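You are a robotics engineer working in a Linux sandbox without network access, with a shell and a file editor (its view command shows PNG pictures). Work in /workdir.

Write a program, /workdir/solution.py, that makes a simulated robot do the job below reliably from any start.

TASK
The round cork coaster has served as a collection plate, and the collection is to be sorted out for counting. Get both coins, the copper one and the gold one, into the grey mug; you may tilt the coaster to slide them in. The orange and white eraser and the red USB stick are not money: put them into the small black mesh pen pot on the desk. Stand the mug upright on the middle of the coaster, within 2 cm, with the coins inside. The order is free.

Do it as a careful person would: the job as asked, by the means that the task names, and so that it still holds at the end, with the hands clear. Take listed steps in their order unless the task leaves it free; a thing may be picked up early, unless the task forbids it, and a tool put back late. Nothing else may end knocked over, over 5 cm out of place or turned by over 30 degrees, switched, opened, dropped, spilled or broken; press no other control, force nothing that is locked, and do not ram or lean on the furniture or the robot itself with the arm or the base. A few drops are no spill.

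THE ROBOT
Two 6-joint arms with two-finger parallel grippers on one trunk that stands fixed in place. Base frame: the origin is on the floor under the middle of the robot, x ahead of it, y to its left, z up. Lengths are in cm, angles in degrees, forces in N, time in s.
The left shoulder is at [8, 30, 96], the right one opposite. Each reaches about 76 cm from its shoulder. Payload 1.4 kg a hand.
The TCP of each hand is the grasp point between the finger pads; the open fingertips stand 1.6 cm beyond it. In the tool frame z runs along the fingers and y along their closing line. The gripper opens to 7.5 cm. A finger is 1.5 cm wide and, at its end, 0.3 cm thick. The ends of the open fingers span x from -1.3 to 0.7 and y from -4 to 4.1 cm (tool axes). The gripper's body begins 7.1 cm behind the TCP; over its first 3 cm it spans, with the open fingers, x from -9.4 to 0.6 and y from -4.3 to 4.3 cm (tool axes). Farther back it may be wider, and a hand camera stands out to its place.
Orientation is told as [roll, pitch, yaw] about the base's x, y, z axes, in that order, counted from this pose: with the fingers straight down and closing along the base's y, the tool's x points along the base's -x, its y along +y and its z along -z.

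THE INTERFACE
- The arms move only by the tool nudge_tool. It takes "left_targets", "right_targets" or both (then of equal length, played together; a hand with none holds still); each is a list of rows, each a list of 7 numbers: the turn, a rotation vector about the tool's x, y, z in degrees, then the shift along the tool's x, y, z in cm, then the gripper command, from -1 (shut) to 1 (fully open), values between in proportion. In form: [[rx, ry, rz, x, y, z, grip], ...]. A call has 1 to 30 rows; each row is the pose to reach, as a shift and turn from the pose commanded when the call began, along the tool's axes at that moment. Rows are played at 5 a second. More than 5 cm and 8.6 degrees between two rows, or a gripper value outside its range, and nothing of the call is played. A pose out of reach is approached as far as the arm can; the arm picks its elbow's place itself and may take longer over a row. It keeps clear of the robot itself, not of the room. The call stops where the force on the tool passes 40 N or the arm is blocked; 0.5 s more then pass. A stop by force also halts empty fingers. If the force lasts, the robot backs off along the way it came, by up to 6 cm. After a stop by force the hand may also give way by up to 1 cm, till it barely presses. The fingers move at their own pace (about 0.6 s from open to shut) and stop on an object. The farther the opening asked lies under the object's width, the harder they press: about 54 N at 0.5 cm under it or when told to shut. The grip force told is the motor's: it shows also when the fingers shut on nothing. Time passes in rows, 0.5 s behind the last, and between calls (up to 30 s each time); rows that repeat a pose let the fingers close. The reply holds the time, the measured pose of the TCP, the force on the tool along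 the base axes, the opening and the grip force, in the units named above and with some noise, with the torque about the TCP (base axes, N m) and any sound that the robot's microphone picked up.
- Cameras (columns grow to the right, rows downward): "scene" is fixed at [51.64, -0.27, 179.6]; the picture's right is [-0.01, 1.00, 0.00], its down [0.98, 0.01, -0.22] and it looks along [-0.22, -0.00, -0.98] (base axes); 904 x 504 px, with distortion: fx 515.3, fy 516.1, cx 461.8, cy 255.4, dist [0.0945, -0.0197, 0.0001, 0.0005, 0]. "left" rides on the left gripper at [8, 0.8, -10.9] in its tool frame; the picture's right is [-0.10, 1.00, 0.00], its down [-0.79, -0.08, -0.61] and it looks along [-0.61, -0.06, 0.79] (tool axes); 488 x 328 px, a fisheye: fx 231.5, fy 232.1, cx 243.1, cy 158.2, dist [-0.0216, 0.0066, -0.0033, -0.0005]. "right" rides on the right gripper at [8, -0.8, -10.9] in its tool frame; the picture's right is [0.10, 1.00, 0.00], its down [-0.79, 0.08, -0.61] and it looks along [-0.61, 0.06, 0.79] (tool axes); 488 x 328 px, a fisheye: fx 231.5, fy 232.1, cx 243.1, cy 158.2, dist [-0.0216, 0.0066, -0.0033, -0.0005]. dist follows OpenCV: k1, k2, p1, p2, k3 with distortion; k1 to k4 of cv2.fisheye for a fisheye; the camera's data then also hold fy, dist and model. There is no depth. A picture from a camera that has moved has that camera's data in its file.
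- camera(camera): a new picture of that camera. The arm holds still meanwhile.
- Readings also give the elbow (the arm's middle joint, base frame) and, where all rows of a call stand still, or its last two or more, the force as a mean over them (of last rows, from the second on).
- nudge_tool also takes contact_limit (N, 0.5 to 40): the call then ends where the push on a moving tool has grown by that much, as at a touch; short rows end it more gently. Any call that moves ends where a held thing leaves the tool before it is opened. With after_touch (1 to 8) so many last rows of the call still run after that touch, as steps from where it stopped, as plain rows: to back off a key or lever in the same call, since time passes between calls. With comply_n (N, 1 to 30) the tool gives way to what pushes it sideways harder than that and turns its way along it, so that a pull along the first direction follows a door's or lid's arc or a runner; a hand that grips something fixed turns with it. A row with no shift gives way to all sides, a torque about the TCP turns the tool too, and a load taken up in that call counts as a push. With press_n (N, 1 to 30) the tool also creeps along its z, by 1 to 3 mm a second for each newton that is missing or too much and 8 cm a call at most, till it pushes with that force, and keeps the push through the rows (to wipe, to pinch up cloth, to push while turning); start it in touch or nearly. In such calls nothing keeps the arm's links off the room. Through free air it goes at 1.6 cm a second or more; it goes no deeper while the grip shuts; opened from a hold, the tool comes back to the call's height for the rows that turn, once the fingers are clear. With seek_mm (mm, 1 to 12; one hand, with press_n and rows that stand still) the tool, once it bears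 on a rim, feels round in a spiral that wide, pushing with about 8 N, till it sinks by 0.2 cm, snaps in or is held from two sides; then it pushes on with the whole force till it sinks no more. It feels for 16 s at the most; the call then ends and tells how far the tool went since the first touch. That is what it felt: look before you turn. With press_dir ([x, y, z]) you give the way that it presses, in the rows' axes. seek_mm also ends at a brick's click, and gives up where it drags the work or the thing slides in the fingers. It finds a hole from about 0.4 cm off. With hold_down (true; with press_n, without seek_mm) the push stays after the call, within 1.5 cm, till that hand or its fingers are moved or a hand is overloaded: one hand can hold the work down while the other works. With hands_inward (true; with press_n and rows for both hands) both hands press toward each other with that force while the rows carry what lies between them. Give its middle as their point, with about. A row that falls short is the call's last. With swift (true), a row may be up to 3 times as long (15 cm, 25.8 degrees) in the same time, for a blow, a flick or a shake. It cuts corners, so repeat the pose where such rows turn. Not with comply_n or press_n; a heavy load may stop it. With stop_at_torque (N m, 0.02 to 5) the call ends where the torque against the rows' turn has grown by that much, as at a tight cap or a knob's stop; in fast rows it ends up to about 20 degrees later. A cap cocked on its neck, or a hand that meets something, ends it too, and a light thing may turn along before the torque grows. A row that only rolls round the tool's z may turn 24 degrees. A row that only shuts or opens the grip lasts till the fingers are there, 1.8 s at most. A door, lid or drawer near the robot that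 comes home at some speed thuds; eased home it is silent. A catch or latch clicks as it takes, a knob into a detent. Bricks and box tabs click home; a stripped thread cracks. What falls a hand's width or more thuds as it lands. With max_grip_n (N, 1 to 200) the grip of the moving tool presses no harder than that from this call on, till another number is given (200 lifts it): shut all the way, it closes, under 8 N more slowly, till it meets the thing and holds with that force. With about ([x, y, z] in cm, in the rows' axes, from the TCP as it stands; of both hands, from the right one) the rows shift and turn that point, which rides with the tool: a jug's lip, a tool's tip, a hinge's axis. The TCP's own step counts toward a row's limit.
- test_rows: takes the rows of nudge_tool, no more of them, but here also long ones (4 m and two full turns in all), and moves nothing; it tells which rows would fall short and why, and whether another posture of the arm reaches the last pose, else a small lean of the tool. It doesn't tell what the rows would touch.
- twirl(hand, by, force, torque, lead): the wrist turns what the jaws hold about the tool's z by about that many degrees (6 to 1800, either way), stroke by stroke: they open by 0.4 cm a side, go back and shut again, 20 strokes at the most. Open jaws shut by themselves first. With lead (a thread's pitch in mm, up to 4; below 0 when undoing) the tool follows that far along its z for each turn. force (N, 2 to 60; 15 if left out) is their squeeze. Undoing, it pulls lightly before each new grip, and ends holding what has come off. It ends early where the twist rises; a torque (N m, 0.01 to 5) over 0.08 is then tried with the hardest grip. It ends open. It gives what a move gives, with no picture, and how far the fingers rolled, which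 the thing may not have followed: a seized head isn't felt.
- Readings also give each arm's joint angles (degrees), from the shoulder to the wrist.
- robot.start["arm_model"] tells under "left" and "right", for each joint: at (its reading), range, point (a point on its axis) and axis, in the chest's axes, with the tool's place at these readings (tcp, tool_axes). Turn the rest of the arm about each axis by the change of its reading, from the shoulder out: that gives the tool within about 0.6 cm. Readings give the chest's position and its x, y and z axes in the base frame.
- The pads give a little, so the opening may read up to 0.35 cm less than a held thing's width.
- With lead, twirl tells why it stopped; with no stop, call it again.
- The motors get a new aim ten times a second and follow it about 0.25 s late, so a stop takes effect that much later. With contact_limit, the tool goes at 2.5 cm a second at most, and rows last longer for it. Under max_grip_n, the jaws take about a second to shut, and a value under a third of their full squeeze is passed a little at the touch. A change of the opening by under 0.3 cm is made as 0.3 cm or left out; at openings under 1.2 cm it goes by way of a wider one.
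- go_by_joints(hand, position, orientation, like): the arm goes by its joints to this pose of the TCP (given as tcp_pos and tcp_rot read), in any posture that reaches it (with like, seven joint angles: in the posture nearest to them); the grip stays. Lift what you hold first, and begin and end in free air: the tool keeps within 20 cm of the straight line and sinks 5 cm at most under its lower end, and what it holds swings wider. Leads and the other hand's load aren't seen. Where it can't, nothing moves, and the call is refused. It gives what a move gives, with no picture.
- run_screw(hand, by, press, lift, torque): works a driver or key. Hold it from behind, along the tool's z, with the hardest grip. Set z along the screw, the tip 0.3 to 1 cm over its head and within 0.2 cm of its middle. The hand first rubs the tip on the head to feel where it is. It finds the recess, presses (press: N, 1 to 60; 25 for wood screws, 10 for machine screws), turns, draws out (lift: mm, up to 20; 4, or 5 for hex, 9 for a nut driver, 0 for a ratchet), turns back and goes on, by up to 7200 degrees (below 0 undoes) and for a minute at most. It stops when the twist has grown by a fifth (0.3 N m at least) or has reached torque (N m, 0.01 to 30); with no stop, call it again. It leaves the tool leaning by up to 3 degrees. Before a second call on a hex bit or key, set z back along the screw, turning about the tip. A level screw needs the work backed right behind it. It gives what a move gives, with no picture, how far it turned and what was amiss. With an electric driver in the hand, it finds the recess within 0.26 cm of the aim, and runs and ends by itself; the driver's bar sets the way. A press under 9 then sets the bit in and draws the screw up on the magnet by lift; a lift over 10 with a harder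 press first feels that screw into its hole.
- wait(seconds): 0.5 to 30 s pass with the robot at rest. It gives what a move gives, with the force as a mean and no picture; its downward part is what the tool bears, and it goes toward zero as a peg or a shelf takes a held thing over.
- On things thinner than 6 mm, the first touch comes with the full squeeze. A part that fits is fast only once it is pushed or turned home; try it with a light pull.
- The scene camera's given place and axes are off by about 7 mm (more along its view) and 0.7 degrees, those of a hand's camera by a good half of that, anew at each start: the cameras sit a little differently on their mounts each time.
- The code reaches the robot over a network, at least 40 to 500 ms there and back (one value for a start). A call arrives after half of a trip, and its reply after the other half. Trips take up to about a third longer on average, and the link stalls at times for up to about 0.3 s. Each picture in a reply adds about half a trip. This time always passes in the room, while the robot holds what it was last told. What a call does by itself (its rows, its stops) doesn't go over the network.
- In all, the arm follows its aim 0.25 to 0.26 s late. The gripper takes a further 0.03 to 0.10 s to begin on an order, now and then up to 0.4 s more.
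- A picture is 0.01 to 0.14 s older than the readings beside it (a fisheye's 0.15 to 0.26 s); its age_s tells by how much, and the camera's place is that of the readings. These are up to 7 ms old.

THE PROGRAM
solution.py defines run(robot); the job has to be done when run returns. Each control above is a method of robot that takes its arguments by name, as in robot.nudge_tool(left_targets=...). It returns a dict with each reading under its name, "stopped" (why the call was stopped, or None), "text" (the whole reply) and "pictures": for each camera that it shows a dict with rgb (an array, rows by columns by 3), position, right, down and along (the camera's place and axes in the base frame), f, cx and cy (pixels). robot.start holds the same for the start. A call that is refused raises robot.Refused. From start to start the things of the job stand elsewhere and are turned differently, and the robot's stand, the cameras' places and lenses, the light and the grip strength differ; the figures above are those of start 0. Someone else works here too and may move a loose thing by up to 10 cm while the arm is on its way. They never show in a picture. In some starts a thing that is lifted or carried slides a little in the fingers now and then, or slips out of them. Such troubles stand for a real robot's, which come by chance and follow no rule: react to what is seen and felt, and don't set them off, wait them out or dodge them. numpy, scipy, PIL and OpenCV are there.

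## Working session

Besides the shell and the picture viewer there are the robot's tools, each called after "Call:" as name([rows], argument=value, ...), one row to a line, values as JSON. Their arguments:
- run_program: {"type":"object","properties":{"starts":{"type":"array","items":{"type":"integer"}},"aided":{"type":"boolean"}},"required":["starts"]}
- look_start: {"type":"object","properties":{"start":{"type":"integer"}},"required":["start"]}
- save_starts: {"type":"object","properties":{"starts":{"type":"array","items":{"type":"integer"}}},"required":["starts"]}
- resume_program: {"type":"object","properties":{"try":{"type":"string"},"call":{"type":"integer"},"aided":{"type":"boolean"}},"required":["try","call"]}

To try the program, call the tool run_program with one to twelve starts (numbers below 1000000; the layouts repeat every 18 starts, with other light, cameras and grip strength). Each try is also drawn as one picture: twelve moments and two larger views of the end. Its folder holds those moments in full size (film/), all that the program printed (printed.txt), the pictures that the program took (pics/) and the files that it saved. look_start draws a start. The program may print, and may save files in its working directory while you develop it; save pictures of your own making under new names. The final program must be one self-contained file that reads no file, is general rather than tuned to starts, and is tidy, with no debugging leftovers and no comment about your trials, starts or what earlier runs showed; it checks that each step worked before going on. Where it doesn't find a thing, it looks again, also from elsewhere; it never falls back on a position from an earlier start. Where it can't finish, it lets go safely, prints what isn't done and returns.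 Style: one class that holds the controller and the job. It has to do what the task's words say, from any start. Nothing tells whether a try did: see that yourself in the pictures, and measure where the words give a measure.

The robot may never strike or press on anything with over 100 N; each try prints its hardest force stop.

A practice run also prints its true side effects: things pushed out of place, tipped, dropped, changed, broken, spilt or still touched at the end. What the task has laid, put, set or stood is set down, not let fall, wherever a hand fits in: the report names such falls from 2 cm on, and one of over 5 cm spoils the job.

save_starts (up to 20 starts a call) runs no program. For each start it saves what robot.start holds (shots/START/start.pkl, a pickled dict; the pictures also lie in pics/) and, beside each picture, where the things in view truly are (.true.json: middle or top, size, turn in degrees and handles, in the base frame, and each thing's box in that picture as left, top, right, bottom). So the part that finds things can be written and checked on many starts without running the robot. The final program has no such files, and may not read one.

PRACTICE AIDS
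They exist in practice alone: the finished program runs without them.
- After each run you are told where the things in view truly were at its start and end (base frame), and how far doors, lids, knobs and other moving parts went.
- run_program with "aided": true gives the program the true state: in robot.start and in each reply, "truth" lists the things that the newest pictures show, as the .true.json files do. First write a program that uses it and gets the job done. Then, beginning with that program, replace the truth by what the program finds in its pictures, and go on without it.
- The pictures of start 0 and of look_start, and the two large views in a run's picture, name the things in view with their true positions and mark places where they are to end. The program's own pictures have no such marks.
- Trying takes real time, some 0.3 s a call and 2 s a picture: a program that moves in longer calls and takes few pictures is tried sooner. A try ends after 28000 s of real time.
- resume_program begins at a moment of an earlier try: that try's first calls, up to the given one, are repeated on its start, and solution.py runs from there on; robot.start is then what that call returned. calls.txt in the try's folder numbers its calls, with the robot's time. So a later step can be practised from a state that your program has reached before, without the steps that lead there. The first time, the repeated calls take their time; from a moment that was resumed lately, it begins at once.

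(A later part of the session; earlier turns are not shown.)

Call:
run_program(starts=[54,55,56,57,58,59,60,61,62])

```text
start 54: the program ran to its end; ended at 539 s after 325 calls; force stops 0; side effects: coaster was pushed out of place; picture: runs/019_start54/film.png
truly, at the start (base frame, cm): coin middle [26.4, 18.8, 75.7], turned 102.0 degrees; mug middle [39.4, -7.4, 79.7], turned -45.0 degrees; coin middle [25.5, 22.7, 75.7], turned 102.0 degrees; eraser middle [58.2, -8.7, 75.6], turned -150.0 degrees; pen pot middle [58.1, -23.3, 79.9], turned -119.0 degrees; red usb stick middle [45.9, -15.6, 75.4], turned 143.0 degrees; coaster top [25.5, 20.6, 75.6], turned 102.0 degrees; buckle watch strap middle [39.2, 27.7, 75.2], turned to 0.9 degrees (shut -20.0, open 75.0); smart watch middle [43.1, 24.0, 75.5], turned 47.0 degrees; blue phone middle [29.5, 37.3, 75.4], turned 56.0 degrees; long watch strap middle [47.9, 19.6, 75.2], turned to 0.8 degrees (shut -20.0, open 75.0); pen middle [44.8, 16.5, 75.5], turned -43.0 degrees; phone charging disc middle [56.0, 42.6, 88.1], turned to -0.0 degrees (shut 0.0, open 73.0); coaster middle [25.5, 20.6, 75.3], turned 102.0 degrees; control key middle [57.0, 22.0, 77.6], slid to -0.0 (shut 0.0, open 0.4); shift key middle [59.1, 22.6, 77.6], slid to -0.0 (shut 0.0, open 0.4)
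truly, at the end (base frame, cm): mug middle [23.9, 28.2, 80.3], turned -39.0 degrees; coin middle [24.1, 30.1, 76.6], turned 130.0 degrees; eraser middle [56.5, -23.7, 78.5], turned 103.0 degrees; pen pot middle [57.9, -23.1, 79.9], turned -119.0 degrees; red usb stick middle [59.5, -23.3, 76.3], turned 140.0 degrees; coaster top [22.6, 29.1, 75.6], turned 67.0 degrees; buckle watch strap middle [39.2, 27.7, 75.2], turned to 0.9 degrees (shut -20.0, open 75.0); smart watch middle [43.1, 24.0, 75.5], turned 47.0 degrees; blue phone middle [29.5, 37.3, 75.4], turned 56.0 degrees; long watch strap middle [47.9, 19.6, 75.2], turned to 0.8 degrees (shut -20.0, open 75.0); pen middle [44.8, 16.5, 75.5], turned -43.0 degrees; phone charging disc middle [56.0, 42.6, 88.1], turned to -0.0 degrees (shut 0.0, open 73.0); coaster middle [22.6, 29.1, 75.3], turned 67.0 degrees; control key middle [57.0, 22.0, 77.6], slid to -0.0 (shut 0.0, open 0.4); shift key middle [59.1, 22.6, 77.6], slid to -0.0 (shut 0.0, open 0.4); caps lock key middle [60.1, 24.2, 77.7], slid to -0.0 (shut 0.0, open 0.4)
truly, parts that move: buckle watch strap turns from -20 (shut) to 75 (open) degrees: 0.9 at the start, 0.9 to 0.9 on the way, 0.9 at the end; long watch strap turns from -20 (shut) to 75 (open) degrees: 0.8 at the start, 0.8 to 0.8 on the way, 0.8 at the end; phone charging disc turns from 0 (shut) to 73 (open) degrees: -0 at the start, -0 to -0 on the way, -0 at the end; control key slides from 0 (shut) to 4 (open) mm: -0 at the start, -0 to -0 on the way, -0 at the end; shift key slides from 0 (shut) to 4 (open) mm: -0 at the start, -0 to -0 on the way, -0 at the end; earbud case lid turns from 0 (shut) to 105 (open) degrees: -0 at the start, -0 to -0 on the way, -0 at the end; system key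 slides from 0 (shut) to 4 (open) mm: -0 at the start, -0 to -0 on the way, -0 at the end; space bar slides from 0 (shut) to 4 (open) mm: -0 at the start, -0 to -0 on the way, -0 at the end
Setback: the mug can't be carried straight there.
Setback: neither arm can carry the mug to the coaster.
Setback: neither arm can carry the mug to the coaster.
Setback: the left arm has no way to carry the mug to the coaster.
Setback: neither arm can take the eraser to the pen pot.
Setback: neither arm can take the eraser to the pen pot.
Setback: neither arm can take the eraser to the pen pot.
Setback: neither arm can take the eraser to the pen pot.
Setback: neither arm can take the eraser to the pen pot.
Setback: neither arm can take the eraser to the pen pot.
Setback: neither arm can take the eraser to the pen pot.
Setback: neither arm can take the eraser to the pen pot.
Setback: neither arm can take the eraser to the pen pot.
Setback: neither arm can take the eraser to the pen pot.
Setback: neither arm can take the eraser to the pen pot.
Setback: neither arm can take the eraser to the pen pot.
Setback: neither arm can take the eraser to the pen pot.
Not done: putting the eraser into the pen pot.
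calls 325, clock 528, cpu 32

start 55: the program ran to its end; ended at 264 s after 218 calls; force stops 0; side effects: none; picture: runs/019_start55/film.png
truly, at the start (base frame, cm): coin middle [25.3, 18.2, 75.7], turned 50.0 degrees; mug middle [43.9, 0.5, 79.7], turned -45.0 degrees; coin middle [27.8, 21.3, 75.7], turned 50.0 degrees; eraser middle [58.2, 2.1, 75.6], turned -128.0 degrees; pen pot middle [60.2, -22.7, 79.9], turned -22.0 degrees; red usb stick middle [49.4, -12.0, 75.4], turned 143.0 degrees; coaster top [26.2, 20.1, 75.6], turned 50.0 degrees; buckle watch strap middle [42.8, 31.2, 75.2], turned to 0.9 degrees (shut -20.0, open 75.0); smart watch middle [46.7, 27.6, 75.5], turned 47.0 degrees; blue phone middle [33.0, 40.8, 75.4], turned 56.0 degrees; pen middle [48.3, 20.0, 75.5], turned -43.0 degrees; long watch strap middle [51.4, 23.2, 75.2], turned to 0.8 degrees (shut -20.0, open 75.0); coaster middle [26.2, 20.1, 75.3], turned 50.0 degrees; control key middle [60.5, 25.5, 77.6], slid to -0.0 (shut 0.0, open 0.4); phone charging disc middle [59.5, 46.1, 88.1], turned to -0.0 degrees (shut 0.0, open 73.0); shift key middle [62.6, 26.1, 77.6], slid to -0.0 (shut 0.0, open 0.4)
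truly, at the end (base frame, cm): coin middle [24.1, 21.0, 76.5], turned 77.0 degrees; mug middle [27.1, 18.6, 80.3], turned -51.0 degrees; coin middle [25.7, 19.8, 76.4], turned 28.0 degrees; eraser middle [60.2, -22.7, 76.0], turned -145.0 degrees; pen pot middle [60.2, -22.7, 79.9], turned -22.0 degrees; red usb stick middle [61.6, -22.6, 77.0], turned 122.0 degrees; buckle watch strap middle [42.8, 31.2, 75.2], turned to 0.9 degrees (shut -20.0, open 75.0); smart watch middle [46.7, 27.6, 75.5], turned 47.0 degrees; blue phone middle [33.0, 40.8, 75.4], turned 56.0 degrees; pen middle [48.3, 20.0, 75.5], turned -43.0 degrees; long watch strap middle [51.4, 23.2, 75.2], turned to 0.8 degrees (shut -20.0, open 75.0); coaster middle [26.2, 19.8, 75.3], turned 50.0 degrees; control key middle [60.5, 25.5, 77.6], slid to -0.0 (shut 0.0, open 0.4); shift key middle [62.6, 26.1, 77.6], slid to -0.0 (shut 0.0, open 0.4); system key middle [62.2, 23.8, 77.6], slid to -0.0 (shut 0.0, open 0.4); caps lock key middle [63.7, 27.8, 77.7], slid to -0.0 (shut 0.0, open 0.4)
truly, parts that move: buckle watch strap turns from -20 (shut) to 75 (open) degrees: 0.9 at the start, 0.9 to 0.9 on the way, 0.9 at the end; long watch strap turns from -20 (shut) to 75 (open) degrees: 0.8 at the start, 0.8 to 0.8 on the way, 0.8 at the end; control key slides from 0 (shut) to 4 (open) mm: -0 at the start, -0 to -0 on the way, -0 at the end; phone charging disc turns from 0 (shut) to 73 (open) degrees: -0 at the start, -0 to -0 on the way, -0 at the end; shift key slides from 0 (shut) to 4 (open) mm: -0 at the start, -0 to -0 on the way, -0 at the end; earbud case lid turns from 0 (shut) to 105 (open) degrees: -0 at the start, -0 to -0 on the way, -0 at the end; system key slides from 0 (shut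) to 4 (open) mm: -0 at the start, -0 to -0 on the way, -0 at the end; alt key slides from 0 (shut) to 4 (open) mm: -0 at the start, -0 to -0 on the way, -0 at the end
The job is done.
calls 218, clock 264, cpu 11

start 56: the program ran to its end; ended at 279 s after 248 calls; force stops 0; side effects: none; picture: runs/019_start56/film.png
truly, at the start (base frame, cm): coin middle [46.4, 21.2, 75.7], turned 32.0 degrees; mug middle [45.7, 1.8, 79.7], turned -90.0 degrees; coin middle [49.8, 23.3, 75.7], turned 32.0 degrees; eraser middle [58.6, -4.2, 75.6], turned 167.0 degrees; pen pot middle [50.1, -20.5, 79.9], turned 143.0 degrees; red usb stick middle [46.5, -8.5, 75.4], turned 98.0 degrees; coaster top [47.8, 22.7, 75.6], turned 32.0 degrees; coaster middle [47.8, 22.7, 75.3], turned 32.0 degrees; socket block switch middle [47.8, -55.0, 79.1], turned to 7.0 degrees (shut -7.0, open 7.0); pen middle [68.3, 15.0, 75.5], turned -88.0 degrees; paint brush middle [71.7, -21.5, 75.8], turned -99.0 degrees; mouse dock plug middle [63.4, -55.0, 80.5], turned -90.0 degrees; buckle watch strap middle [72.3, 26.8, 75.2], turned to 0.9 degrees (shut -20.0, open 75.0); smart watch middle [72.5, 21.5, 75.5], turned 2.0 degrees; mouse dock lead middle [70.3, -45.7, 76.3]; blue phone middle [72.2, 40.5, 75.4], turned 11.0 degrees
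truly, at the end (base frame, cm): coin middle [47.7, 23.4, 76.4], turned 20.0 degrees; mug middle [47.8, 21.5, 80.3], turned -105.0 degrees; coin middle [46.6, 23.3, 76.6], turned -124.0 degrees; eraser middle [49.9, -20.5, 76.0], turned 168.0 degrees; pen pot middle [50.1, -20.5, 79.9], turned 143.0 degrees; red usb stick middle [50.7, -20.3, 77.0], turned -111.0 degrees; coaster top [48.1, 22.6, 75.6], turned 33.0 degrees; coaster middle [48.1, 22.6, 75.3], turned 33.0 degrees; socket block switch middle [47.8, -55.0, 79.1], turned to 7.0 degrees (shut -7.0, open 7.0); pen middle [68.3, 15.0, 75.5], turned -88.0 degrees; paint brush middle [71.7, -21.5, 75.8], turned -99.0 degrees; mouse dock plug middle [63.4, -55.0, 80.5], turned -90.0 degrees; buckle watch strap middle [72.3, 26.8, 75.2], turned to 0.9 degrees (shut -20.0, open 75.0); smart watch middle [72.5, 21.5, 75.5], turned 2.0 degrees; blue phone middle [72.2, 40.5, 75.4], turned 11.0 degrees; mouse dock lead middle [70.3, -45.7, 76.3]
truly, parts that move: socket block switch turns from -7 (shut) to 7 (open) degrees: 7 at the start, 7 to 7 on the way, 7 at the end; buckle watch strap turns from -20 (shut) to 75 (open) degrees: 0.9 at the start, 0.9 to 0.9 on the way, 0.9 at the end; earbud case lid turns from 0 (shut) to 105 (open) degrees: -0 at the start, -0 to -0 on the way, -0 at the end; long watch strap turns from -20 (shut) to 75 (open) degrees: 0.8 at the start, 0.8 to 0.8 on the way, 0.8 at the end; alt key slides from 0 (shut) to 4 (open) mm: -0 at the start, -0 to -0 on the way, -0 at the end; control key slides from 0 (shut) to 4 (open) mm: -0 at the start, -0 to -0 on the way, -0 at the end; second alt key slides from 0 (shut) to 4 (open) mm: -0 at the start, -0 to -0 on the way, -0 at the end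; space bar slides from 0 (shut) to 4 (open) mm: -0 at the start, -0 to -0 on the way, -0 at the end
Setback: the mug slid in the fingers.
The job is done.
calls 248, clock 279, cpu 14

start 57: the program ran to its end; ended at 269 s after 215 calls; force stops 0; side effects: none; picture: runs/019_start57/film.png
truly, at the start (base frame, cm): coin middle [25.4, 3.6, 75.7], turned -144.0 degrees; mug middle [41.2, -4.3, 79.7], turned -45.0 degrees; coin middle [22.1, 1.2, 75.7], turned -144.0 degrees; eraser middle [50.6, -7.1, 75.6], turned -142.0 degrees; pen pot middle [61.9, -24.1, 79.9], turned 95.0 degrees; red usb stick middle [45.9, -22.6, 75.4], turned 143.0 degrees; coaster top [24.0, 2.0, 75.6], turned -144.0 degrees; buckle watch strap middle [39.2, 20.6, 75.2], turned to 0.9 degrees (shut -20.0, open 75.0); blue phone middle [29.5, 30.2, 75.4], turned 56.0 degrees; phone charging disc middle [56.0, 35.5, 88.1], turned to -0.0 degrees (shut 0.0, open 73.0); smart watch middle [43.1, 17.0, 75.5], turned 47.0 degrees; charging stand middle [58.9, 34.6, 81.7], turned -34.0 degrees; long watch strap middle [47.9, 12.5, 75.2], turned to 0.8 degrees (shut -20.0, open 75.0); pen middle [44.8, 9.4, 75.5], turned -43.0 degrees; control key middle [57.0, 14.9, 77.6], slid to -0.0 (shut 0.0, open 0.4); caps lock key middle [60.1, 17.2, 77.7], slid to -0.0 (shut 0.0, open 0.4)
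truly, at the end (base frame, cm): coin middle [23.0, 2.8, 76.4], turned -153.0 degrees; mug middle [24.6, 1.7, 80.3], turned -48.0 degrees; coin middle [23.9, 3.2, 76.6], turned -154.0 degrees; eraser middle [61.7, -24.3, 76.0], turned -147.0 degrees; pen pot middle [61.8, -24.1, 79.9], turned 95.0 degrees; red usb stick middle [61.8, -22.6, 76.9], turned -57.0 degrees; coaster top [24.1, 1.9, 75.6], turned -144.0 degrees; buckle watch strap middle [39.2, 20.6, 75.2], turned to 0.9 degrees (shut -20.0, open 75.0); blue phone middle [29.5, 30.2, 75.4], turned 56.0 degrees; phone charging disc middle [56.0, 35.5, 88.1], turned to -0.0 degrees (shut 0.0, open 73.0); smart watch middle [43.1, 17.0, 75.5], turned 47.0 degrees; charging stand middle [58.9, 34.6, 81.7], turned -34.0 degrees; long watch strap middle [47.9, 12.5, 75.2], turned to 0.8 degrees (shut -20.0, open 75.0); pen middle [44.8, 9.4, 75.5], turned -43.0 degrees; control key middle [57.0, 14.9, 77.6], slid to -0.0 (shut 0.0, open 0.4); caps lock key middle [60.1, 17.2, 77.7], slid to -0.0 (shut 0.0, open 0.4)
truly, parts that move: buckle watch strap turns from -20 (shut) to 75 (open) degrees: 0.9 at the start, 0.9 to 0.9 on the way, 0.9 at the end; phone charging disc turns from 0 (shut) to 73 (open) degrees: -0 at the start, -0 to -0 on the way, -0 at the end; long watch strap turns from -20 (shut) to 75 (open) degrees: 0.8 at the start, 0.8 to 0.8 on the way, 0.8 at the end; control key slides from 0 (shut) to 4 (open) mm: -0 at the start, -0 to -0 on the way, -0 at the end; caps lock key slides from 0 (shut) to 4 (open) mm: -0 at the start, -0 to -0 on the way, -0 at the end; earbud case lid turns from 0 (shut) to 105 (open) degrees: -0 at the start, -0 to -0 on the way, -0 at the end; shift key slides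 from 0 (shut) to 4 (open) mm: -0 at the start, -0 to -0 on the way, -0 at the end; space bar slides from 0 (shut) to 4 (open) mm: -0 at the start, -0 to -0 on the way, -0 at the end
The job is done.
calls 215, clock 268, cpu 10

start 58: the program ran to its end; ended at 294 s after 264 calls; force stops 0; side effects: none; picture: runs/019_start58/film.png
truly, at the start (base frame, cm): coin middle [29.8, 14.5, 75.7], turned 7.0 degrees; mug middle [44.8, 3.6, 79.7], turned -45.0 degrees; coin middle [33.7, 15.0, 75.7], turned 7.0 degrees; eraser middle [60.2, -0.8, 75.6], turned -25.0 degrees; pen pot middle [56.5, -11.7, 79.9], turned -111.0 degrees; red usb stick middle [45.9, -8.5, 75.4], turned 143.0 degrees; coaster top [31.7, 15.3, 75.6], turned 7.0 degrees; smart watch middle [43.1, 31.1, 75.5], turned 47.0 degrees; buckle watch strap middle [39.2, 34.8, 75.2], turned to 0.9 degrees (shut -20.0, open 75.0); pen middle [44.8, 23.5, 75.5], turned -43.0 degrees; long watch strap middle [47.9, 26.7, 75.2], turned to 0.8 degrees (shut -20.0, open 75.0); control key middle [57.0, 29.1, 77.6], slid to -0.0 (shut 0.0, open 0.4); coaster middle [31.7, 15.3, 75.3], turned 7.0 degrees; system key middle [58.6, 27.3, 77.6], slid to -0.0 (shut 0.0, open 0.4); blue phone middle [29.5, 44.3, 75.4], turned 56.0 degrees; shift key middle [59.1, 29.7, 77.6], slid to -0.0 (shut 0.0, open 0.4)
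truly, at the end (base frame, cm): coin middle [30.6, 15.8, 76.4], turned 6.0 degrees; mug middle [32.2, 14.2, 80.3], turned -44.0 degrees; coin middle [29.9, 15.5, 76.6], turned 5.0 degrees; eraser middle [56.5, -11.0, 76.0], turned -3.0 degrees; pen pot middle [56.5, -11.7, 79.9], turned -111.0 degrees; red usb stick middle [56.5, -12.0, 77.0], turned 85.0 degrees; coaster top [30.7, 15.3, 75.6], turned 8.0 degrees; smart watch middle [43.1, 31.1, 75.5], turned 47.0 degrees; buckle watch strap middle [39.2, 34.8, 75.2], turned to 0.9 degrees (shut -20.0, open 75.0); pen middle [44.8, 23.5, 75.5], turned -43.0 degrees; long watch strap middle [47.9, 26.7, 75.2], turned to 0.8 degrees (shut -20.0, open 75.0); control key middle [57.0, 29.1, 77.6], slid to -0.0 (shut 0.0, open 0.4); system key middle [58.6, 27.3, 77.6], slid to -0.0 (shut 0.0, open 0.4); shift key middle [59.1, 29.7, 77.6], slid to -0.0 (shut 0.0, open 0.4); blue phone middle [29.5, 44.3, 75.4], turned 56.0 degrees; coaster middle [30.7, 15.3, 75.3], turned 8.0 degrees
truly, parts that move: buckle watch strap turns from -20 (shut) to 75 (open) degrees: 0.9 at the start, 0.9 to 0.9 on the way, 0.9 at the end; long watch strap turns from -20 (shut) to 75 (open) degrees: 0.8 at the start, 0.8 to 0.8 on the way, 0.8 at the end; control key slides from 0 (shut) to 4 (open) mm: -0 at the start, -0 to -0 on the way, -0 at the end; system key slides from 0 (shut) to 4 (open) mm: -0 at the start, -0 to -0 on the way, -0 at the end; shift key slides from 0 (shut) to 4 (open) mm: -0 at the start, -0 to -0 on the way, -0 at the end; earbud case lid turns from 0 (shut) to 105 (open) degrees: -0 at the start, -0 to -0 on the way, -0 at the end; alt key slides from 0 (shut) to 4 (open) mm: -0 at the start, -0 to -0 on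 the way, -0 at the end; space bar slides from 0 (shut) to 4 (open) mm: -0 at the start, -0 to -0 on the way, -0 at the end
The job is done.
calls 264, clock 294, cpu 16

start 59: the program ran to its end; ended at 233 s after 203 calls; force stops 0; side effects: none; picture: runs/019_start59/film.png
truly, at the start (base frame, cm): coin middle [28.9, 11.7, 75.7], turned -148.0 degrees; mug middle [39.1, -5.7, 79.7], turned -45.0 degrees; coin middle [25.5, 9.5, 75.7], turned -148.0 degrees; eraser middle [54.0, -1.1, 75.6], turned 173.0 degrees; pen pot middle [60.8, -20.1, 79.9], turned -69.0 degrees; red usb stick middle [45.9, -15.6, 75.4], turned 143.0 degrees; coaster top [27.4, 10.2, 75.6], turned -148.0 degrees; buckle watch strap middle [39.2, 27.7, 75.2], turned to 0.9 degrees (shut -20.0, open 75.0); smart watch middle [43.1, 24.0, 75.5], turned 47.0 degrees; blue phone middle [29.5, 37.3, 75.4], turned 56.0 degrees; long watch strap middle [47.9, 19.6, 75.2], turned to 0.8 degrees (shut -20.0, open 75.0); pen middle [44.8, 16.5, 75.5], turned -43.0 degrees; control key middle [57.0, 22.0, 77.6], slid to -0.0 (shut 0.0, open 0.4); shift key middle [59.1, 22.6, 77.6], slid to -0.0 (shut 0.0, open 0.4); caps lock key middle [60.1, 24.2, 77.7], slid to -0.0 (shut 0.0, open 0.4); system key middle [58.6, 20.2, 77.6], slid to -0.0 (shut 0.0, open 0.4)
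truly, at the end (base frame, cm): coin middle [26.8, 10.2, 76.4], turned -151.0 degrees; mug middle [28.1, 8.8, 80.3], turned -47.0 degrees; coin middle [26.1, 10.7, 76.6], turned -138.0 degrees; eraser middle [60.7, -20.0, 76.0], turned -83.0 degrees; pen pot middle [60.8, -20.1, 79.9], turned -69.0 degrees; red usb stick middle [59.3, -20.2, 76.8], turned 7.0 degrees; coaster top [27.0, 9.5, 75.6], turned -148.0 degrees; buckle watch strap middle [39.2, 27.7, 75.2], turned to 0.9 degrees (shut -20.0, open 75.0); smart watch middle [43.1, 24.0, 75.5], turned 47.0 degrees; blue phone middle [29.5, 37.3, 75.4], turned 56.0 degrees; long watch strap middle [47.9, 19.6, 75.2], turned to 0.8 degrees (shut -20.0, open 75.0); pen middle [44.8, 16.5, 75.5], turned -43.0 degrees; phone charging disc middle [56.0, 42.6, 88.1], turned to -0.0 degrees (shut 0.0, open 73.0); control key middle [57.0, 22.0, 77.6], slid to -0.0 (shut 0.0, open 0.4); shift key middle [59.1, 22.6, 77.6], slid to -0.0 (shut 0.0, open 0.4); caps lock key middle [60.1, 24.2, 77.7], slid to -0.0 (shut 0.0, open 0.4)
truly, parts that move: buckle watch strap turns from -20 (shut) to 75 (open) degrees: 0.9 at the start, 0.9 to 0.9 on the way, 0.9 at the end; long watch strap turns from -20 (shut) to 75 (open) degrees: 0.8 at the start, 0.8 to 0.8 on the way, 0.8 at the end; control key slides from 0 (shut) to 4 (open) mm: -0 at the start, -0 to -0 on the way, -0 at the end; shift key slides from 0 (shut) to 4 (open) mm: -0 at the start, -0 to -0 on the way, -0 at the end; caps lock key slides from 0 (shut) to 4 (open) mm: -0 at the start, -0 to -0 on the way, -0 at the end; system key slides from 0 (shut) to 4 (open) mm: -0 at the start, -0 to -0 on the way, -0 at the end; phone charging disc turns from 0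 (shut) to 73 (open) degrees: -0 at the start, -0 to -0 on the way, -0 at the end; earbud case lid turns from 0 (shut) to 105 (open) degrees: -0 at the start, -0 to -0 on the way, -0 at the end
The job is done.
calls 203, clock 232, cpu 11

start 60: the program ran to its end; ended at 248 s after 209 calls; force stops 0; side effects: none; picture: runs/019_start60/film.png
truly, at the start (base frame, cm): coin middle [23.1, 23.1, 75.7], turned -22.0 degrees; mug middle [39.0, -2.5, 79.7], turned -45.0 degrees; coin middle [26.8, 21.6, 75.7], turned -22.0 degrees; eraser middle [56.6, -7.7, 75.6], turned 60.0 degrees; pen pot middle [59.8, -20.0, 79.9], turned -61.0 degrees; red usb stick middle [45.9, -15.6, 75.4], turned 143.0 degrees; coaster top [25.2, 22.8, 75.6], turned -22.0 degrees; buckle watch strap middle [39.2, 27.7, 75.2], turned to 0.9 degrees (shut -20.0, open 75.0); smart watch middle [43.1, 24.0, 75.5], turned 47.0 degrees; blue phone middle [29.5, 37.3, 75.4], turned 56.0 degrees; long watch strap middle [47.9, 19.6, 75.2], turned to 0.8 degrees (shut -20.0, open 75.0); pen middle [44.8, 16.5, 75.5], turned -43.0 degrees; phone charging disc middle [56.0, 42.6, 88.1], turned to -0.0 degrees (shut 0.0, open 73.0); coaster middle [25.2, 22.8, 75.3], turned -22.0 degrees; control key middle [57.0, 22.0, 77.6], slid to -0.0 (shut 0.0, open 0.4); shift key middle [59.1, 22.6, 77.6], slid to -0.0 (shut 0.0, open 0.4)
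truly, at the end (base frame, cm): coin middle [25.5, 23.1, 76.6], turned -53.0 degrees; mug middle [25.7, 21.8, 80.3], turned -73.0 degrees; coin middle [25.0, 23.5, 76.4], turned -57.0 degrees; eraser middle [59.8, -19.9, 76.0], turned 48.0 degrees; pen pot middle [59.8, -19.9, 79.9], turned -61.0 degrees; red usb stick middle [59.5, -19.2, 77.0], turned -50.0 degrees; coaster top [25.2, 23.0, 75.6], turned -22.0 degrees; buckle watch strap middle [39.2, 27.7, 75.2], turned to 0.9 degrees (shut -20.0, open 75.0); smart watch middle [43.1, 24.0, 75.5], turned 47.0 degrees; blue phone middle [29.5, 37.3, 75.4], turned 56.0 degrees; long watch strap middle [47.9, 19.6, 75.2], turned to 0.8 degrees (shut -20.0, open 75.0); pen middle [44.8, 16.5, 75.5], turned -43.0 degrees; coaster middle [25.2, 23.0, 75.3], turned -22.0 degrees; control key middle [57.0, 22.0, 77.6], slid to -0.0 (shut 0.0, open 0.4); shift key middle [59.1, 22.6, 77.6], slid to -0.0 (shut 0.0, open 0.4); caps lock key middle [60.1, 24.2, 77.7], slid to -0.0 (shut 0.0, open 0.4)
truly, parts that move: buckle watch strap turns from -20 (shut) to 75 (open) degrees: 0.9 at the start, 0.9 to 0.9 on the way, 0.9 at the end; long watch strap turns from -20 (shut) to 75 (open) degrees: 0.8 at the start, 0.8 to 0.8 on the way, 0.8 at the end; phone charging disc turns from 0 (shut) to 73 (open) degrees: -0 at the start, -0 to -0 on the way, -0 at the end; control key slides from 0 (shut) to 4 (open) mm: -0 at the start, -0 to -0 on the way, -0 at the end; shift key slides from 0 (shut) to 4 (open) mm: -0 at the start, -0 to -0 on the way, -0 at the end; system key slides from 0 (shut) to 4 (open) mm: -0 at the start, -0 to -0 on the way, -0 at the end; earbud case lid turns from 0 (shut) to 105 (open) degrees: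 -0 at the start, -0 to -0 on the way, -0 at the end; alt key slides from 0 (shut) to 4 (open) mm: -0 at the start, -0 to -0 on the way, -0 at the end
The job is done.
calls 209, clock 247, cpu 11

start 61: the program ran to its end; ended at 239 s after 198 calls; force stops 0; side effects: none; picture: runs/019_start61/film.png
truly, at the start (base frame, cm): coin middle [25.1, -3.5, 75.7], turned 21.0 degrees; mug middle [38.7, 3.0, 79.7], turned -45.0 degrees; coin middle [28.8, -2.1, 75.7], turned 21.0 degrees; eraser middle [58.2, -12.2, 75.6], turned -2.0 degrees; pen pot middle [59.3, -28.9, 79.9], turned -12.0 degrees; red usb stick middle [45.9, -22.6, 75.4], turned 143.0 degrees; coaster top [26.8, -2.3, 75.6], turned 21.0 degrees; buckle watch strap middle [39.2, 20.6, 75.2], turned to 0.9 degrees (shut -20.0, open 75.0); blue phone middle [29.5, 30.2, 75.4], turned 56.0 degrees; phone charging disc middle [56.0, 35.5, 88.1], turned to -0.0 degrees (shut 0.0, open 73.0); smart watch middle [43.1, 17.0, 75.5], turned 47.0 degrees; charging stand middle [58.9, 34.6, 81.7], turned -34.0 degrees; long watch strap middle [47.9, 12.5, 75.2], turned to 0.8 degrees (shut -20.0, open 75.0); pen middle [44.8, 9.4, 75.5], turned -43.0 degrees; control key middle [57.0, 14.9, 77.6], slid to -0.0 (shut 0.0, open 0.4); caps lock key middle [60.1, 17.2, 77.7], slid to -0.0 (shut 0.0, open 0.4)
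truly, at the end (base frame, cm): coin middle [28.0, -1.7, 76.6], turned -9.0 degrees; mug middle [28.0, -3.1, 80.3], turned -73.0 degrees; eraser middle [58.9, -29.2, 76.0], turned 108.0 degrees; pen pot middle [59.1, -29.1, 79.9], turned -12.0 degrees; red usb stick middle [59.4, -27.8, 77.5], turned -113.0 degrees; coaster top [27.2, -2.4, 75.6], turned 21.0 degrees; buckle watch strap middle [39.2, 20.6, 75.2], turned to 0.9 degrees (shut -20.0, open 75.0); blue phone middle [29.5, 30.2, 75.4], turned 56.0 degrees; phone charging disc middle [56.0, 35.5, 88.1], turned to -0.0 degrees (shut 0.0, open 73.0); smart watch middle [43.1, 17.0, 75.5], turned 47.0 degrees; charging stand middle [58.9, 34.6, 81.7], turned -34.0 degrees; long watch strap middle [47.9, 12.5, 75.2], turned to 0.8 degrees (shut -20.0, open 75.0); pen middle [44.8, 9.4, 75.5], turned -43.0 degrees; control key middle [57.0, 14.9, 77.6], slid to -0.0 (shut 0.0, open 0.4); caps lock key middle [60.1, 17.2, 77.7], slid to -0.0 (shut 0.0, open 0.4); shift key middle [59.1, 15.5, 77.6], slid to -0.0 (shut 0.0, open 0.4)
truly, parts that move: buckle watch strap turns from -20 (shut) to 75 (open) degrees: 0.9 at the start, 0.9 to 0.9 on the way, 0.9 at the end; phone charging disc turns from 0 (shut) to 73 (open) degrees: -0 at the start, -0 to -0 on the way, -0 at the end; long watch strap turns from -20 (shut) to 75 (open) degrees: 0.8 at the start, 0.8 to 0.8 on the way, 0.8 at the end; control key slides from 0 (shut) to 4 (open) mm: -0 at the start, -0 to -0 on the way, -0 at the end; caps lock key slides from 0 (shut) to 4 (open) mm: -0 at the start, -0 to -0 on the way, -0 at the end; earbud case lid turns from 0 (shut) to 105 (open) degrees: -0 at the start, -0 to -0 on the way, -0 at the end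; system key slides from 0 (shut) to 4 (open) mm: -0 at the start, -0 to -0 on the way, -0 at the end; shift key slides from 0 (shut) to 4 (open) mm: -0 at the start, -0 to -0 on the way, -0 at the end
The job is done.
calls 198, clock 238, cpu 11

start 62: the program ran to its end; ended at 272 s after 212 calls; force stops 0; side effects: none; picture: runs/019_start62/film.png
truly, at the start (base frame, cm): coin middle [33.9, 0.1, 75.7], turned 8.0 degrees; mug middle [46.5, -8.5, 79.7], turned -45.0 degrees; coin middle [37.8, 0.6, 75.7], turned 8.0 degrees; eraser middle [60.7, -7.1, 75.6], turned 46.0 degrees; pen pot middle [61.9, -30.1, 79.9], turned -97.0 degrees; red usb stick middle [49.4, -19.1, 75.4], turned 143.0 degrees; coaster top [35.8, 0.8, 75.6], turned 8.0 degrees; buckle watch strap middle [42.8, 24.1, 75.2], turned to 0.9 degrees (shut -20.0, open 75.0); blue phone middle [33.0, 33.7, 75.4], turned 56.0 degrees; smart watch middle [46.7, 20.5, 75.5], turned 47.0 degrees; phone charging disc middle [59.5, 39.0, 88.1], turned to -0.0 degrees (shut 0.0, open 73.0); long watch strap middle [51.4, 16.1, 75.2], turned to 0.8 degrees (shut -20.0, open 75.0); pen middle [48.3, 12.9, 75.5], turned -43.0 degrees; control key middle [60.5, 18.5, 77.6], slid to -0.0 (shut 0.0, open 0.4); charging stand middle [62.4, 38.2, 81.7], turned -34.0 degrees; shift key middle [62.6, 19.1, 77.6], slid to -0.0 (shut 0.0, open 0.4)
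truly, at the end (base frame, cm): coin middle [36.2, 0.8, 76.4], turned -2.0 degrees; mug middle [37.5, -0.3, 80.3], turned -52.0 degrees; coin middle [35.8, 0.1, 76.6], turned -10.0 degrees; eraser middle [61.7, -29.2, 76.5], turned 45.0 degrees; pen pot middle [62.0, -29.9, 79.9], turned -97.0 degrees; red usb stick middle [62.0, -32.6, 77.5], turned 74.0 degrees; coaster top [36.4, 0.1, 75.6], turned 7.0 degrees; buckle watch strap middle [42.8, 24.1, 75.2], turned to 0.9 degrees (shut -20.0, open 75.0); blue phone middle [33.0, 33.7, 75.4], turned 56.0 degrees; smart watch middle [46.7, 20.5, 75.5], turned 47.0 degrees; phone charging disc middle [59.5, 39.0, 88.1], turned to -0.0 degrees (shut 0.0, open 73.0); long watch strap middle [51.4, 16.1, 75.2], turned to 0.8 degrees (shut -20.0, open 75.0); pen middle [48.3, 12.9, 75.5], turned -43.0 degrees; control key middle [60.5, 18.5, 77.6], slid to -0.0 (shut 0.0, open 0.4); charging stand middle [62.4, 38.2, 81.7], turned -34.0 degrees; shift key middle [62.6, 19.1, 77.6], slid to -0.0 (shut 0.0, open 0.4)
truly, parts that move: buckle watch strap turns from -20 (shut) to 75 (open) degrees: 0.9 at the start, 0.9 to 0.9 on the way, 0.9 at the end; phone charging disc turns from 0 (shut) to 73 (open) degrees: -0 at the start, -0 to -0 on the way, -0 at the end; long watch strap turns from -20 (shut) to 75 (open) degrees: 0.8 at the start, 0.8 to 0.8 on the way, 0.8 at the end; control key slides from 0 (shut) to 4 (open) mm: -0 at the start, -0 to -0 on the way, -0 at the end; shift key slides from 0 (shut) to 4 (open) mm: -0 at the start, -0 to -0 on the way, -0 at the end; earbud case lid turns from 0 (shut) to 105 (open) degrees: -0 at the start, -0 to -0 on the way, -0 at the end; second alt key slides from 0 (shut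) to 4 (open) mm: -0 at the start, -0 to -0 on the way, -0 at the end; function key slides from 0 (shut) to 4 (open) mm: -0 at the start, -0 to -0 on the way, -0 at the end
The job is done.
calls 212, clock 271, cpu 11
```

```bash
cd /workdir && ./lg 019_start54 | cut -c1-160 | awk '$1>85' | uniq | head -120
```

```text
92 move_coin
95 coin_on_desk (<scene>) 20
95 stray_coins <scene> => ([72.5,6.8,75.1])  [(peak,0.61,[72.5,6.8])]
95 place_mug
100 <right> mug: [46.4,-1.5,84.5] 320.00 sh[0.1,0.3,-0.4] [(mug,0.92),(share,0.98,[-1.2,-0.1,-0.1])]
105 grasp right mug (0.10,1.50) 200 <(72,3)>
106 take_up right
111 carry right [21.4,20.2,85.5] y110/l22/r-0
124 <right> coaster: [19.2,26.7,75.6]  sh[0.1,0.3,-0.6] [(coaster,0.69),(share,0.36,[-1.0,-0.7,-0.2])]
124 carry right [15.4,25.3,85.5] y110/l22/r-0
124 !!! RuntimeError("the mug can't be carried straight there")
124 set_down right 3
129 place_mug
133 <scene> mug: NO  [(mug,0.39)]
133 <scene> mug None: [25.4,22.0,84.5] 310.00 [(mug,0.86)]
133 <scene> coaster: [19.2,28.3,75.6]  [(coaster,0.81)]
133 pull_coaster left
150 <scene> coaster: [20.2,28.9,75.6]  [(coaster,0.94)]
150 !!! RuntimeError('neither arm can carry the mug to the coaster')
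150 place_mug
151 pull_coaster left
167 <scene> coaster: [21.0,29.7,75.6]  [(coaster,0.96)]
167 !!! RuntimeError('neither arm can carry the mug to the coaster')
167 place_mug
168 pull_coaster left
184 <scene> coaster: [21.6,29.9,75.6]  [(coaster,0.97)]
187 <left> mug: [25.4,22.0,84.5] 320.00 sh[-0.1,1.0,-0.2] [(mug,1.02),(share,0.93,[0.1,0.5,0.3])]
188 !!! RuntimeError('the left arm has no way to carry the mug to the coaster')
188 place_mug
191 pull_coaster left
207 <scene> coaster: [22.6,30.3,75.6]  [(coaster,0.97)]
210 <left> mug: [25.4,22.0,84.5] 320.00 sh[-0.0,1.0,-0.1] [(mug,0.95),(share,0.86,[0.5,-0.1,0.1])]
214 grasp left mug (0.10,1.50) 200 <(72,3)>
215 take_up left
218 carry left [24.8,33.1,85.6] y-53/l7/r-0
224 <left> coaster: [22.6,30.3,75.6]  sh[0.1,0.9,0.1] [(coaster,0.72),(share,0.37,[0.1,0.0,0.2])]
224 set_down left 3.00
228 place_mug
231 <scene> mug: [22.5,30.3,85.1] 320.00 [(mug,0.86)]
231 stow eraser
232 <scene> eraser None: [57.9,-8.2,75.6] 209.00 [(0.37,[57.9,-8.2])]
236 <right> eraser: [57.9,-8.2,75.6] 213.00 sh[-0.3,0.9,-0.6] [(0.96,[58.3,-8.8])]
246 <right> eraser: [57.9,-8.2,75.6] 213.00 sh[-0.1,0.9,-0.6] [(0.53,[57.7,-8.3])]
247 straddle right eraser {[57.6,-8.5,76.7] width=2.20 right cost=0.54 y33/l20/r-0} f (1.00,1.10)
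252 <right> eraser 4: [57.9,-8.2,75.6] 215.00 sh[-0.0,0.7,-0.3] [(0.51,[57.8,-8.0])]
252 => None  [(high,-0.28,[0.23,0.16])]
253 grasp right eraser (0.80,3.00) 25 <(12,3)>
256 drop_into right pen pot 0.90
259 <right> pen pot: [57.4,-22.8,84.8]  sh[-1.8,0.4,-0.3] [(pen pot,0.53),(share,0.37,[0.9,0.4,-0.0])]
260 => None  [(0.5,[58.7,-8.8]),(0.5,[58.7,-8.8]),(0.58,[58.8,-8.8])]
268 stow eraser
271 <scene> eraser None: [24.2,31.4,75.6] 175.00 [(0.88,[24.2,31.4])]
271 !!! RuntimeError('neither arm can take the eraser to the pen pot')
271 stow eraser
272 !!! RuntimeError('neither arm can take the eraser to the pen pot')
272 stow eraser
273 !!! RuntimeError('neither arm can take the eraser to the pen pot')
273 stow eraser
274 !!! RuntimeError('neither arm can take the eraser to the pen pot')
274 stow eraser
275 !!! RuntimeError('neither arm can take the eraser to the pen pot')
275 stow eraser
276 !!! RuntimeError('neither arm can take the eraser to the pen pot')
276 stow USB stick
277 <scene> USB stick None: [45.8,-14.5,75.4] 56.00 [(0.27,[45.8,-14.5])]
281 <right> USB stick: [45.8,-14.5,75.4] 61.00 sh[-0.3,0.7,-0.3] [(0.4,[44.3,-14.8])]
291 <right> USB stick: [45.8,-14.5,75.4] 57.00 sh[-0.4,0.7,-0.3] [(0.59,[46.0,-14.5])]
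292 straddle right USB stick {[45.7,-14.7,76.7] width=1.80 right cost=0.01 y57/l12/r0} f (1.00,1.10)
297 <right> USB stick 4: [45.8,-14.5,75.4] 57.00 sh[-0.5,0.4,-0.0] [(0.73,[45.9,-14.3])]
297 => None  [(high,-0.33,[-0.14,0.03])]
298 grasp right USB stick (0.40,2.60) 25 <(12,3)>
301 drop_into right pen pot 0.90
305 <right> pen pot: [57.4,-22.8,84.8]  sh[-0.5,0.9,-0.3] [(pen pot,0.51),(share,0.52,[-0.8,1.3,-0.3])]
306 => None  [(0.77,[46.0,-14.7]),(0.82,[46.0,-14.6])]
314 stow USB stick
317 <scene> USB stick None: NO  [(1.36,[59.2,-23.3])]
317 <scene> USB stick: NO  [(1.35,[59.2,-23.3])]
317 in_pot <scene> USB stick
317 => True  [(area,np.float64(5.4))]
317 place_mug
318 stow eraser
319 !!! RuntimeError('neither arm can take the eraser to the pen pot')
319 stow eraser
320 !!! RuntimeError('neither arm can take the eraser to the pen pot')
320 stow eraser
321 !!! RuntimeError('neither arm can take the eraser to the pen pot')
321 stow eraser
322 !!! RuntimeError('neither arm can take the eraser to the pen pot')
322 stow eraser
323 !!! RuntimeError('neither arm can take the eraser to the pen pot')
323 stow eraser
324 !!! RuntimeError('neither arm can take the eraser to the pen pot')
324 stow eraser
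325 !!! RuntimeError('neither arm can take the eraser to the pen pot')
```

```bash
cd /workdir && ./lg 019_start54 95 150 -m | cut -c1-170 | grep -v '^[0-9]* \(workable\|notice\|home_in\|best_hand\|survey\)'; ./lg 019_start54 0 94 | grep -v 'spot_coins\|None' | cut -c1-130; ./sheet 019_start54 95 100 124 133 150 271
```

```text
95 coin_on_desk (<scene>) 20
95 stray_coins <scene> => ([72.5,6.8,75.1])  [(peak,0.61,[72.5,6.8])]
95 place_mug
96 travel right [43.2,-3.3,90.0] y110/l22/r0 within=0.90
97 . r 26r  -> [43.7,-13.4,91.3] [4.8,-16.0,75.6] w=3.6 F=[-2.9,-0.8,-0.2]
98 . r 11r  -> [42.8,-3.7,90.7] [-1.7,-23.7,110.6] w=3.6 F=[-5.5,-3.4,-0.9]
100 <right> mug: [46.4,-1.5,84.5] 320.00 sh[0.1,0.3,-0.4] [(mug,0.92),(share,0.98,[-1.2,-0.1,-0.1])]
102 . r 2r  -> [43.4,-3.1,87.7] [-3.1,-25.0,112.1] w=3.6 F=[-1.9,-0.6,2.0]
103 . r 1r  -> [43.1,-3.6,87.0] [-2.2,-25.2,111.3] w=3.6 F=[-1.1,0.0,1.4]
103 lower right [43.2,-3.3,83.6] y110/l22/r0
104 . r 2r  -> [43.2,-3.4,85.6] [-2.8,-25.2,111.7] w=3.6 F=[4.8,2.2,1.3]
105 . r 2r  -> [43.1,-3.6,84.0] [-2.5,-25.2,111.2] w=3.6 F=[0.4,0.2,1.7]
105 grasp right mug (0.10,1.50) 200 <(72,3)>
106 . r 2r {'max_grip_n': 200} -> [43.1,-3.6,83.9] [-2.4,-25.0,111.0] w=0.58 F=[-2.9,-1.9,1.3]
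106 take_up right
107 . r 1r  -> [42.7,-3.8,84.0] [-1.2,-24.8,110.5] w=0.58 F=[-4.3,-3.9,-1.9]
108 . r 1r  -> [42.6,-3.9,84.0] [-0.9,-24.8,110.3] w=0.58 F=[-4.5,-2.0,-3.2]
109 . r 1r  -> [42.7,-3.9,84.4] [-1.0,-24.6,110.3] w=0.58 F=[-2.7,-1.7,-4.9]
110 . r 1r  -> [42.9,-3.9,84.6] [-1.4,-24.7,110.4] w=0.58 F=[6.4,3.2,-4.5]
111 . r 1r  -> [43.1,-3.7,85.4] [-2.5,-24.9,110.9] w=0.58 F=[5.9,4.3,-3.8]
111 carry right [21.4,20.2,85.5] y110/l22/r-0
112 . r 3r  -> [41.8,-1.2,86.7] [-4.8,-25.4,111.8] w=0.49 F=[3.5,0.6,-1.9]
113 . r 3r  -> [39.0,0.3,85.4] [-1.7,-24.7,110.6] w=0.47 F=[-0.5,-2.5,-2.6]
114 . r 3r  -> [37.4,2.7,85.4] [-2.5,-24.6,111.0] w=0.47 F=[2.8,1.5,-2.0]
115 . r 3r  -> [35.0,5.0,85.5] [-2.4,-24.6,110.9] w=0.47 F=[6.4,4.1,-3.0]
116 . r 3r  -> [33.1,6.7,85.5] [-1.8,-24.6,110.9] w=0.47 F=[-3.1,-5.1,-3.6]
117 . r 3r  -> [31.2,9.3,86.4] [-3.0,-25.4,111.2] w=0.38 F=[4.1,4.5,-3.1]
118 . r 3r  -> [29.3,11.1,86.0] [-2.4,-25.1,111.0] w=0.38 F=[-5.2,-8.9,-3.4]
119 . r 3r  -> [27.3,13.4,85.8] [-2.6,-24.9,111.1] w=0.38 F=[-4.2,-6.0,-3.5]
120 . r 3r  -> [25.5,15.8,86.0] [-3.0,-25.0,111.3] w=0.38 F=[-4.1,-8.2,-4.3]
121 . r 3r  -> [23.3,17.8,85.9] [-2.4,-24.9,111.0] w=0.38 F=[-2.1,-6.2,-3.0]
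122 . r 3r  -> [21.4,19.9,85.9] [-2.6,-24.9,111.1] w=0.38 F=[-1.9,-7.3,-4.6]
124 <right> coaster: [19.2,26.7,75.6]  sh[0.1,0.3,-0.6] [(coaster,0.69),(share,0.36,[-1.0,-0.7,-0.2])]
124 carry right [15.4,25.3,85.5] y110/l22/r-0
124 !!! RuntimeError("the mug can't be carried straight there")
124 set_down right 3
125 . r 9r {'press_n': 4} -> [21.5,20.3,85.4] [-3.0,-25.3,111.3] w=0.38 F=[-0.1,-3.1,1.2]
126 . r 4r {'press_n': 5} -> [21.5,20.3,85.4] [-3.0,-25.3,111.3] w=0.38 F=[0.7,-1.0,3.8]
126 release right 3
127 . r 2r  -> [21.9,21.1,85.5] [-4.6,-26.7,111.9] w=3.58 F=[-0.4,-1.9,1.5]
128 . r 4r  -> [21.7,20.5,87.6] [-3.5,-25.5,111.3] w=3.58 F=[-0.1,-0.5,-3.2]
129 . r 2r  -> [21.9,21.1,89.6] [-5.0,-26.8,112.0] w=3.58 F=[1.5,4.5,-1.4]
129 place_mug
129 travel right [39.9,-29.6,87.9] y0/l-0/r-4 within=1.00
130 . r 26r  -> [43.1,-18.9,87.9] [2.8,-6.0,24.9] w=3.58 F=[8.8,2.7,0.0]
131 . r 7r  -> [39.7,-30.2,89.8] [-0.4,-0.4,0.2] w=3.58 F=[5.0,0.6,-0.2]
132 . r 1r  -> [39.8,-30.0,89.0] [-0.3,-0.8,0.0] w=3.58 F=[-2.7,-1.5,0.5]
133 <scene> mug: NO  [(mug,0.39)]
133 <scene> mug None: [25.4,22.0,84.5] 310.00 [(mug,0.86)]
133 <scene> coaster: [19.2,28.3,75.6]  [(coaster,0.81)]
133 pull_coaster left
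133 travel left [22.2,29.5,78.7] y75/l-15/r0
134 . l 25r  -> [22.4,28.8,90.2] [-0.1,14.8,74.8] w=1.48 F=[1.9,-0.5,1.4]
134 lower left [22.2,29.5,78.7] y75/l-15/r0 within=2.00
135 . l 2r  -> [22.2,28.6,88.8] [-1.4,14.8,74.5] w=1.48 F=[-0.2,0.0,1.6]
136 . l 2r  -> [22.3,28.6,87.3] [-1.1,15.1,74.7] w=1.48 F=[1.1,0.1,1.6]
137 . l 2r  -> [22.4,28.5,85.6] [-0.5,15.4,75.1] w=1.48 F=[-0.6,0.7,3.1]
138 . l 2r  -> [22.4,28.6,83.7] [-0.9,15.2,74.9] w=1.48 F=[0.1,1.4,2.9]
139 . l 2r  -> [22.3,28.6,81.9] [-0.8,15.2,75.0] w=1.48 F=[0.3,-1.1,1.5]
140 . l 2r  -> [22.4,28.6,80.5] [-0.9,14.9,74.6] w=1.48 F=[1.3,1.4,1.2]
141 . l 1r  -> [22.2,28.5,79.2] [-0.6,15.1,74.7] w=1.48 F=[-0.7,-0.2,1.8]
142 . l 9r {'press_n': 4} -> [22.3,28.6,77.3] [-0.7,15.1,74.7] w=1.49 F=[-2.7,0.9,8.0]
143 . l 4r {'press_n': 5} -> [22.3,28.6,77.3] [-0.8,15.2,74.7] w=1.49 F=[-1.6,0.3,8.7]
144 . l 12r {'press_n': 4} -> [23.6,28.0,77.2] [2.1,17.5,75.2] w=1.48 F=[-4.1,1.0,4.9]
145 . l 3r  -> [24.6,28.3,79.5] [0.0,15.9,75.0] w=1.48 F=[0.0,0.3,-2.2]
146 . l 2r  -> [23.7,28.1,80.3] [2.2,17.3,75.2] w=1.48 F=[2.4,1.0,-3.0]
146 travel left [39.7,31.1,88.0] y-0/l-1/r1 within=1.00
147 . l 26r  -> [35.3,30.6,91.3] [-2.3,2.6,17.7] w=1.48 F=[-4.2,0.7,-0.5]
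148 . l 6r  -> [39.8,30.1,90.6] [0.5,-0.1,-0.3] w=1.48 F=[-0.4,-0.2,0.5]
149 . l 2r  -> [40.1,30.2,88.9] [0.5,-0.6,-0.5] w=1.48 F=[0.1,-1.6,1.3]
150 <scene> coaster: [20.2,28.9,75.6]  [(coaster,0.94)]
150 !!! RuntimeError('neither arm can carry the mug to the coaster')
150 place_mug
1 <scene> mug: [37.8,-5.6,84.5] 310.00 [(mug,0.87)]
1 <scene> coaster: [25.4,21.6,75.6]  [(coaster,0.95)]
1 <scene> pen pot: [57.4,-22.8,84.8]  [(pen pot,0.67)]
7 <right> mug: [45.8,-1.7,84.4] 310.00 sh[0.0,0.0,-0.4] [(mug,0.9),(share,0.57,[-0.9,1.0,-0.4])]
11 <right> mug: [45.8,-1.7,84.4] 310.00 sh[-0.4,0.1,-0.3] [(mug,0.84),(share,0.96,[-1.1,0.3,0.0])]
16 <scene> mug: [46.4,-1.5,84.5] 320.00 [(mug,0.89)]
16 levelled [0.2,0.3,-0.3] [-2.0,1.2,-0.0] [('[1.0,0.3,-0.9]','0.57'),('[1.0,0.3,-0.9]','0.58'),('[1.0,0.2,-0.9]','0.52')]
16 move_coin
23 <left> coaster: [25.4,21.6,75.6]  sh[-0.0,1.0,-0.0] [(coaster,0.96),(share,0.99,[0.5,-0.1,-0.0])]
24 levelled [-0.0,1.0,-0.0] [0.5,-0.1,0.0] [('[-0.0,0.1,-0.3]','0.57'),('[-0.0,0.1,-0.2]','0.73')]
26 <left> coaster: [25.4,21.6,75.6]  sh[-0.0,1.0,0.0] [(coaster,0.96),(share,1.0,[0.1,-0.0,0.0])]
27 pinch left [26.3,19.6,75.7]
36 <left> coaster 6: [25.4,21.6,75.6]  sh[0.0,0.9,0.1] [(coaster,0.94),(share,0.87,[-0.1,-0.0,0.1])]
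36 straddle left coin {[26.3,19.7,77.2] left cost=0.00 y-42/l-0/r0} f slack=(0.30,0.45)
41 grasp left coin (1.80,2.70) 200 <(72,3)> pressing=True
44 drop_into left mug 0.70
48 <left> mug: [46.4,-1.5,84.5] 320.00 sh[-0.0,0.9,-0.5] [(mug,1.01),(share,0.76,[-0.3,0.6,-0.6])]
58 move_coin
64 <left> coaster: [25.2,21.6,75.6]  sh[-0.1,1.1,-0.0] [(coaster,0.95),(share,1.0,[0.1,-0.4,0.5])]
65 pinch left [25.4,23.6,75.7]
74 <left> coaster 6: [25.2,21.6,75.6]  sh[-0.1,0.9,0.0] [(coaster,0.94),(share,0.73,[0.0,-0.3,0.1])]
74 straddle left coin {[25.4,23.7,77.2] left cost=0.00 y-48/l-0/r0} f slack=(0.30,0.45)
79 grasp left coin (1.80,2.70) 200 <(72,3)> pressing=True
82 drop_into left mug 0.70
85 <left> mug: [46.4,-1.5,84.5] 320.00 sh[-0.1,0.9,-0.5] [(mug,1.04),(share,0.74,[-0.1,1.0,-0.6])]
92 move_coin
```

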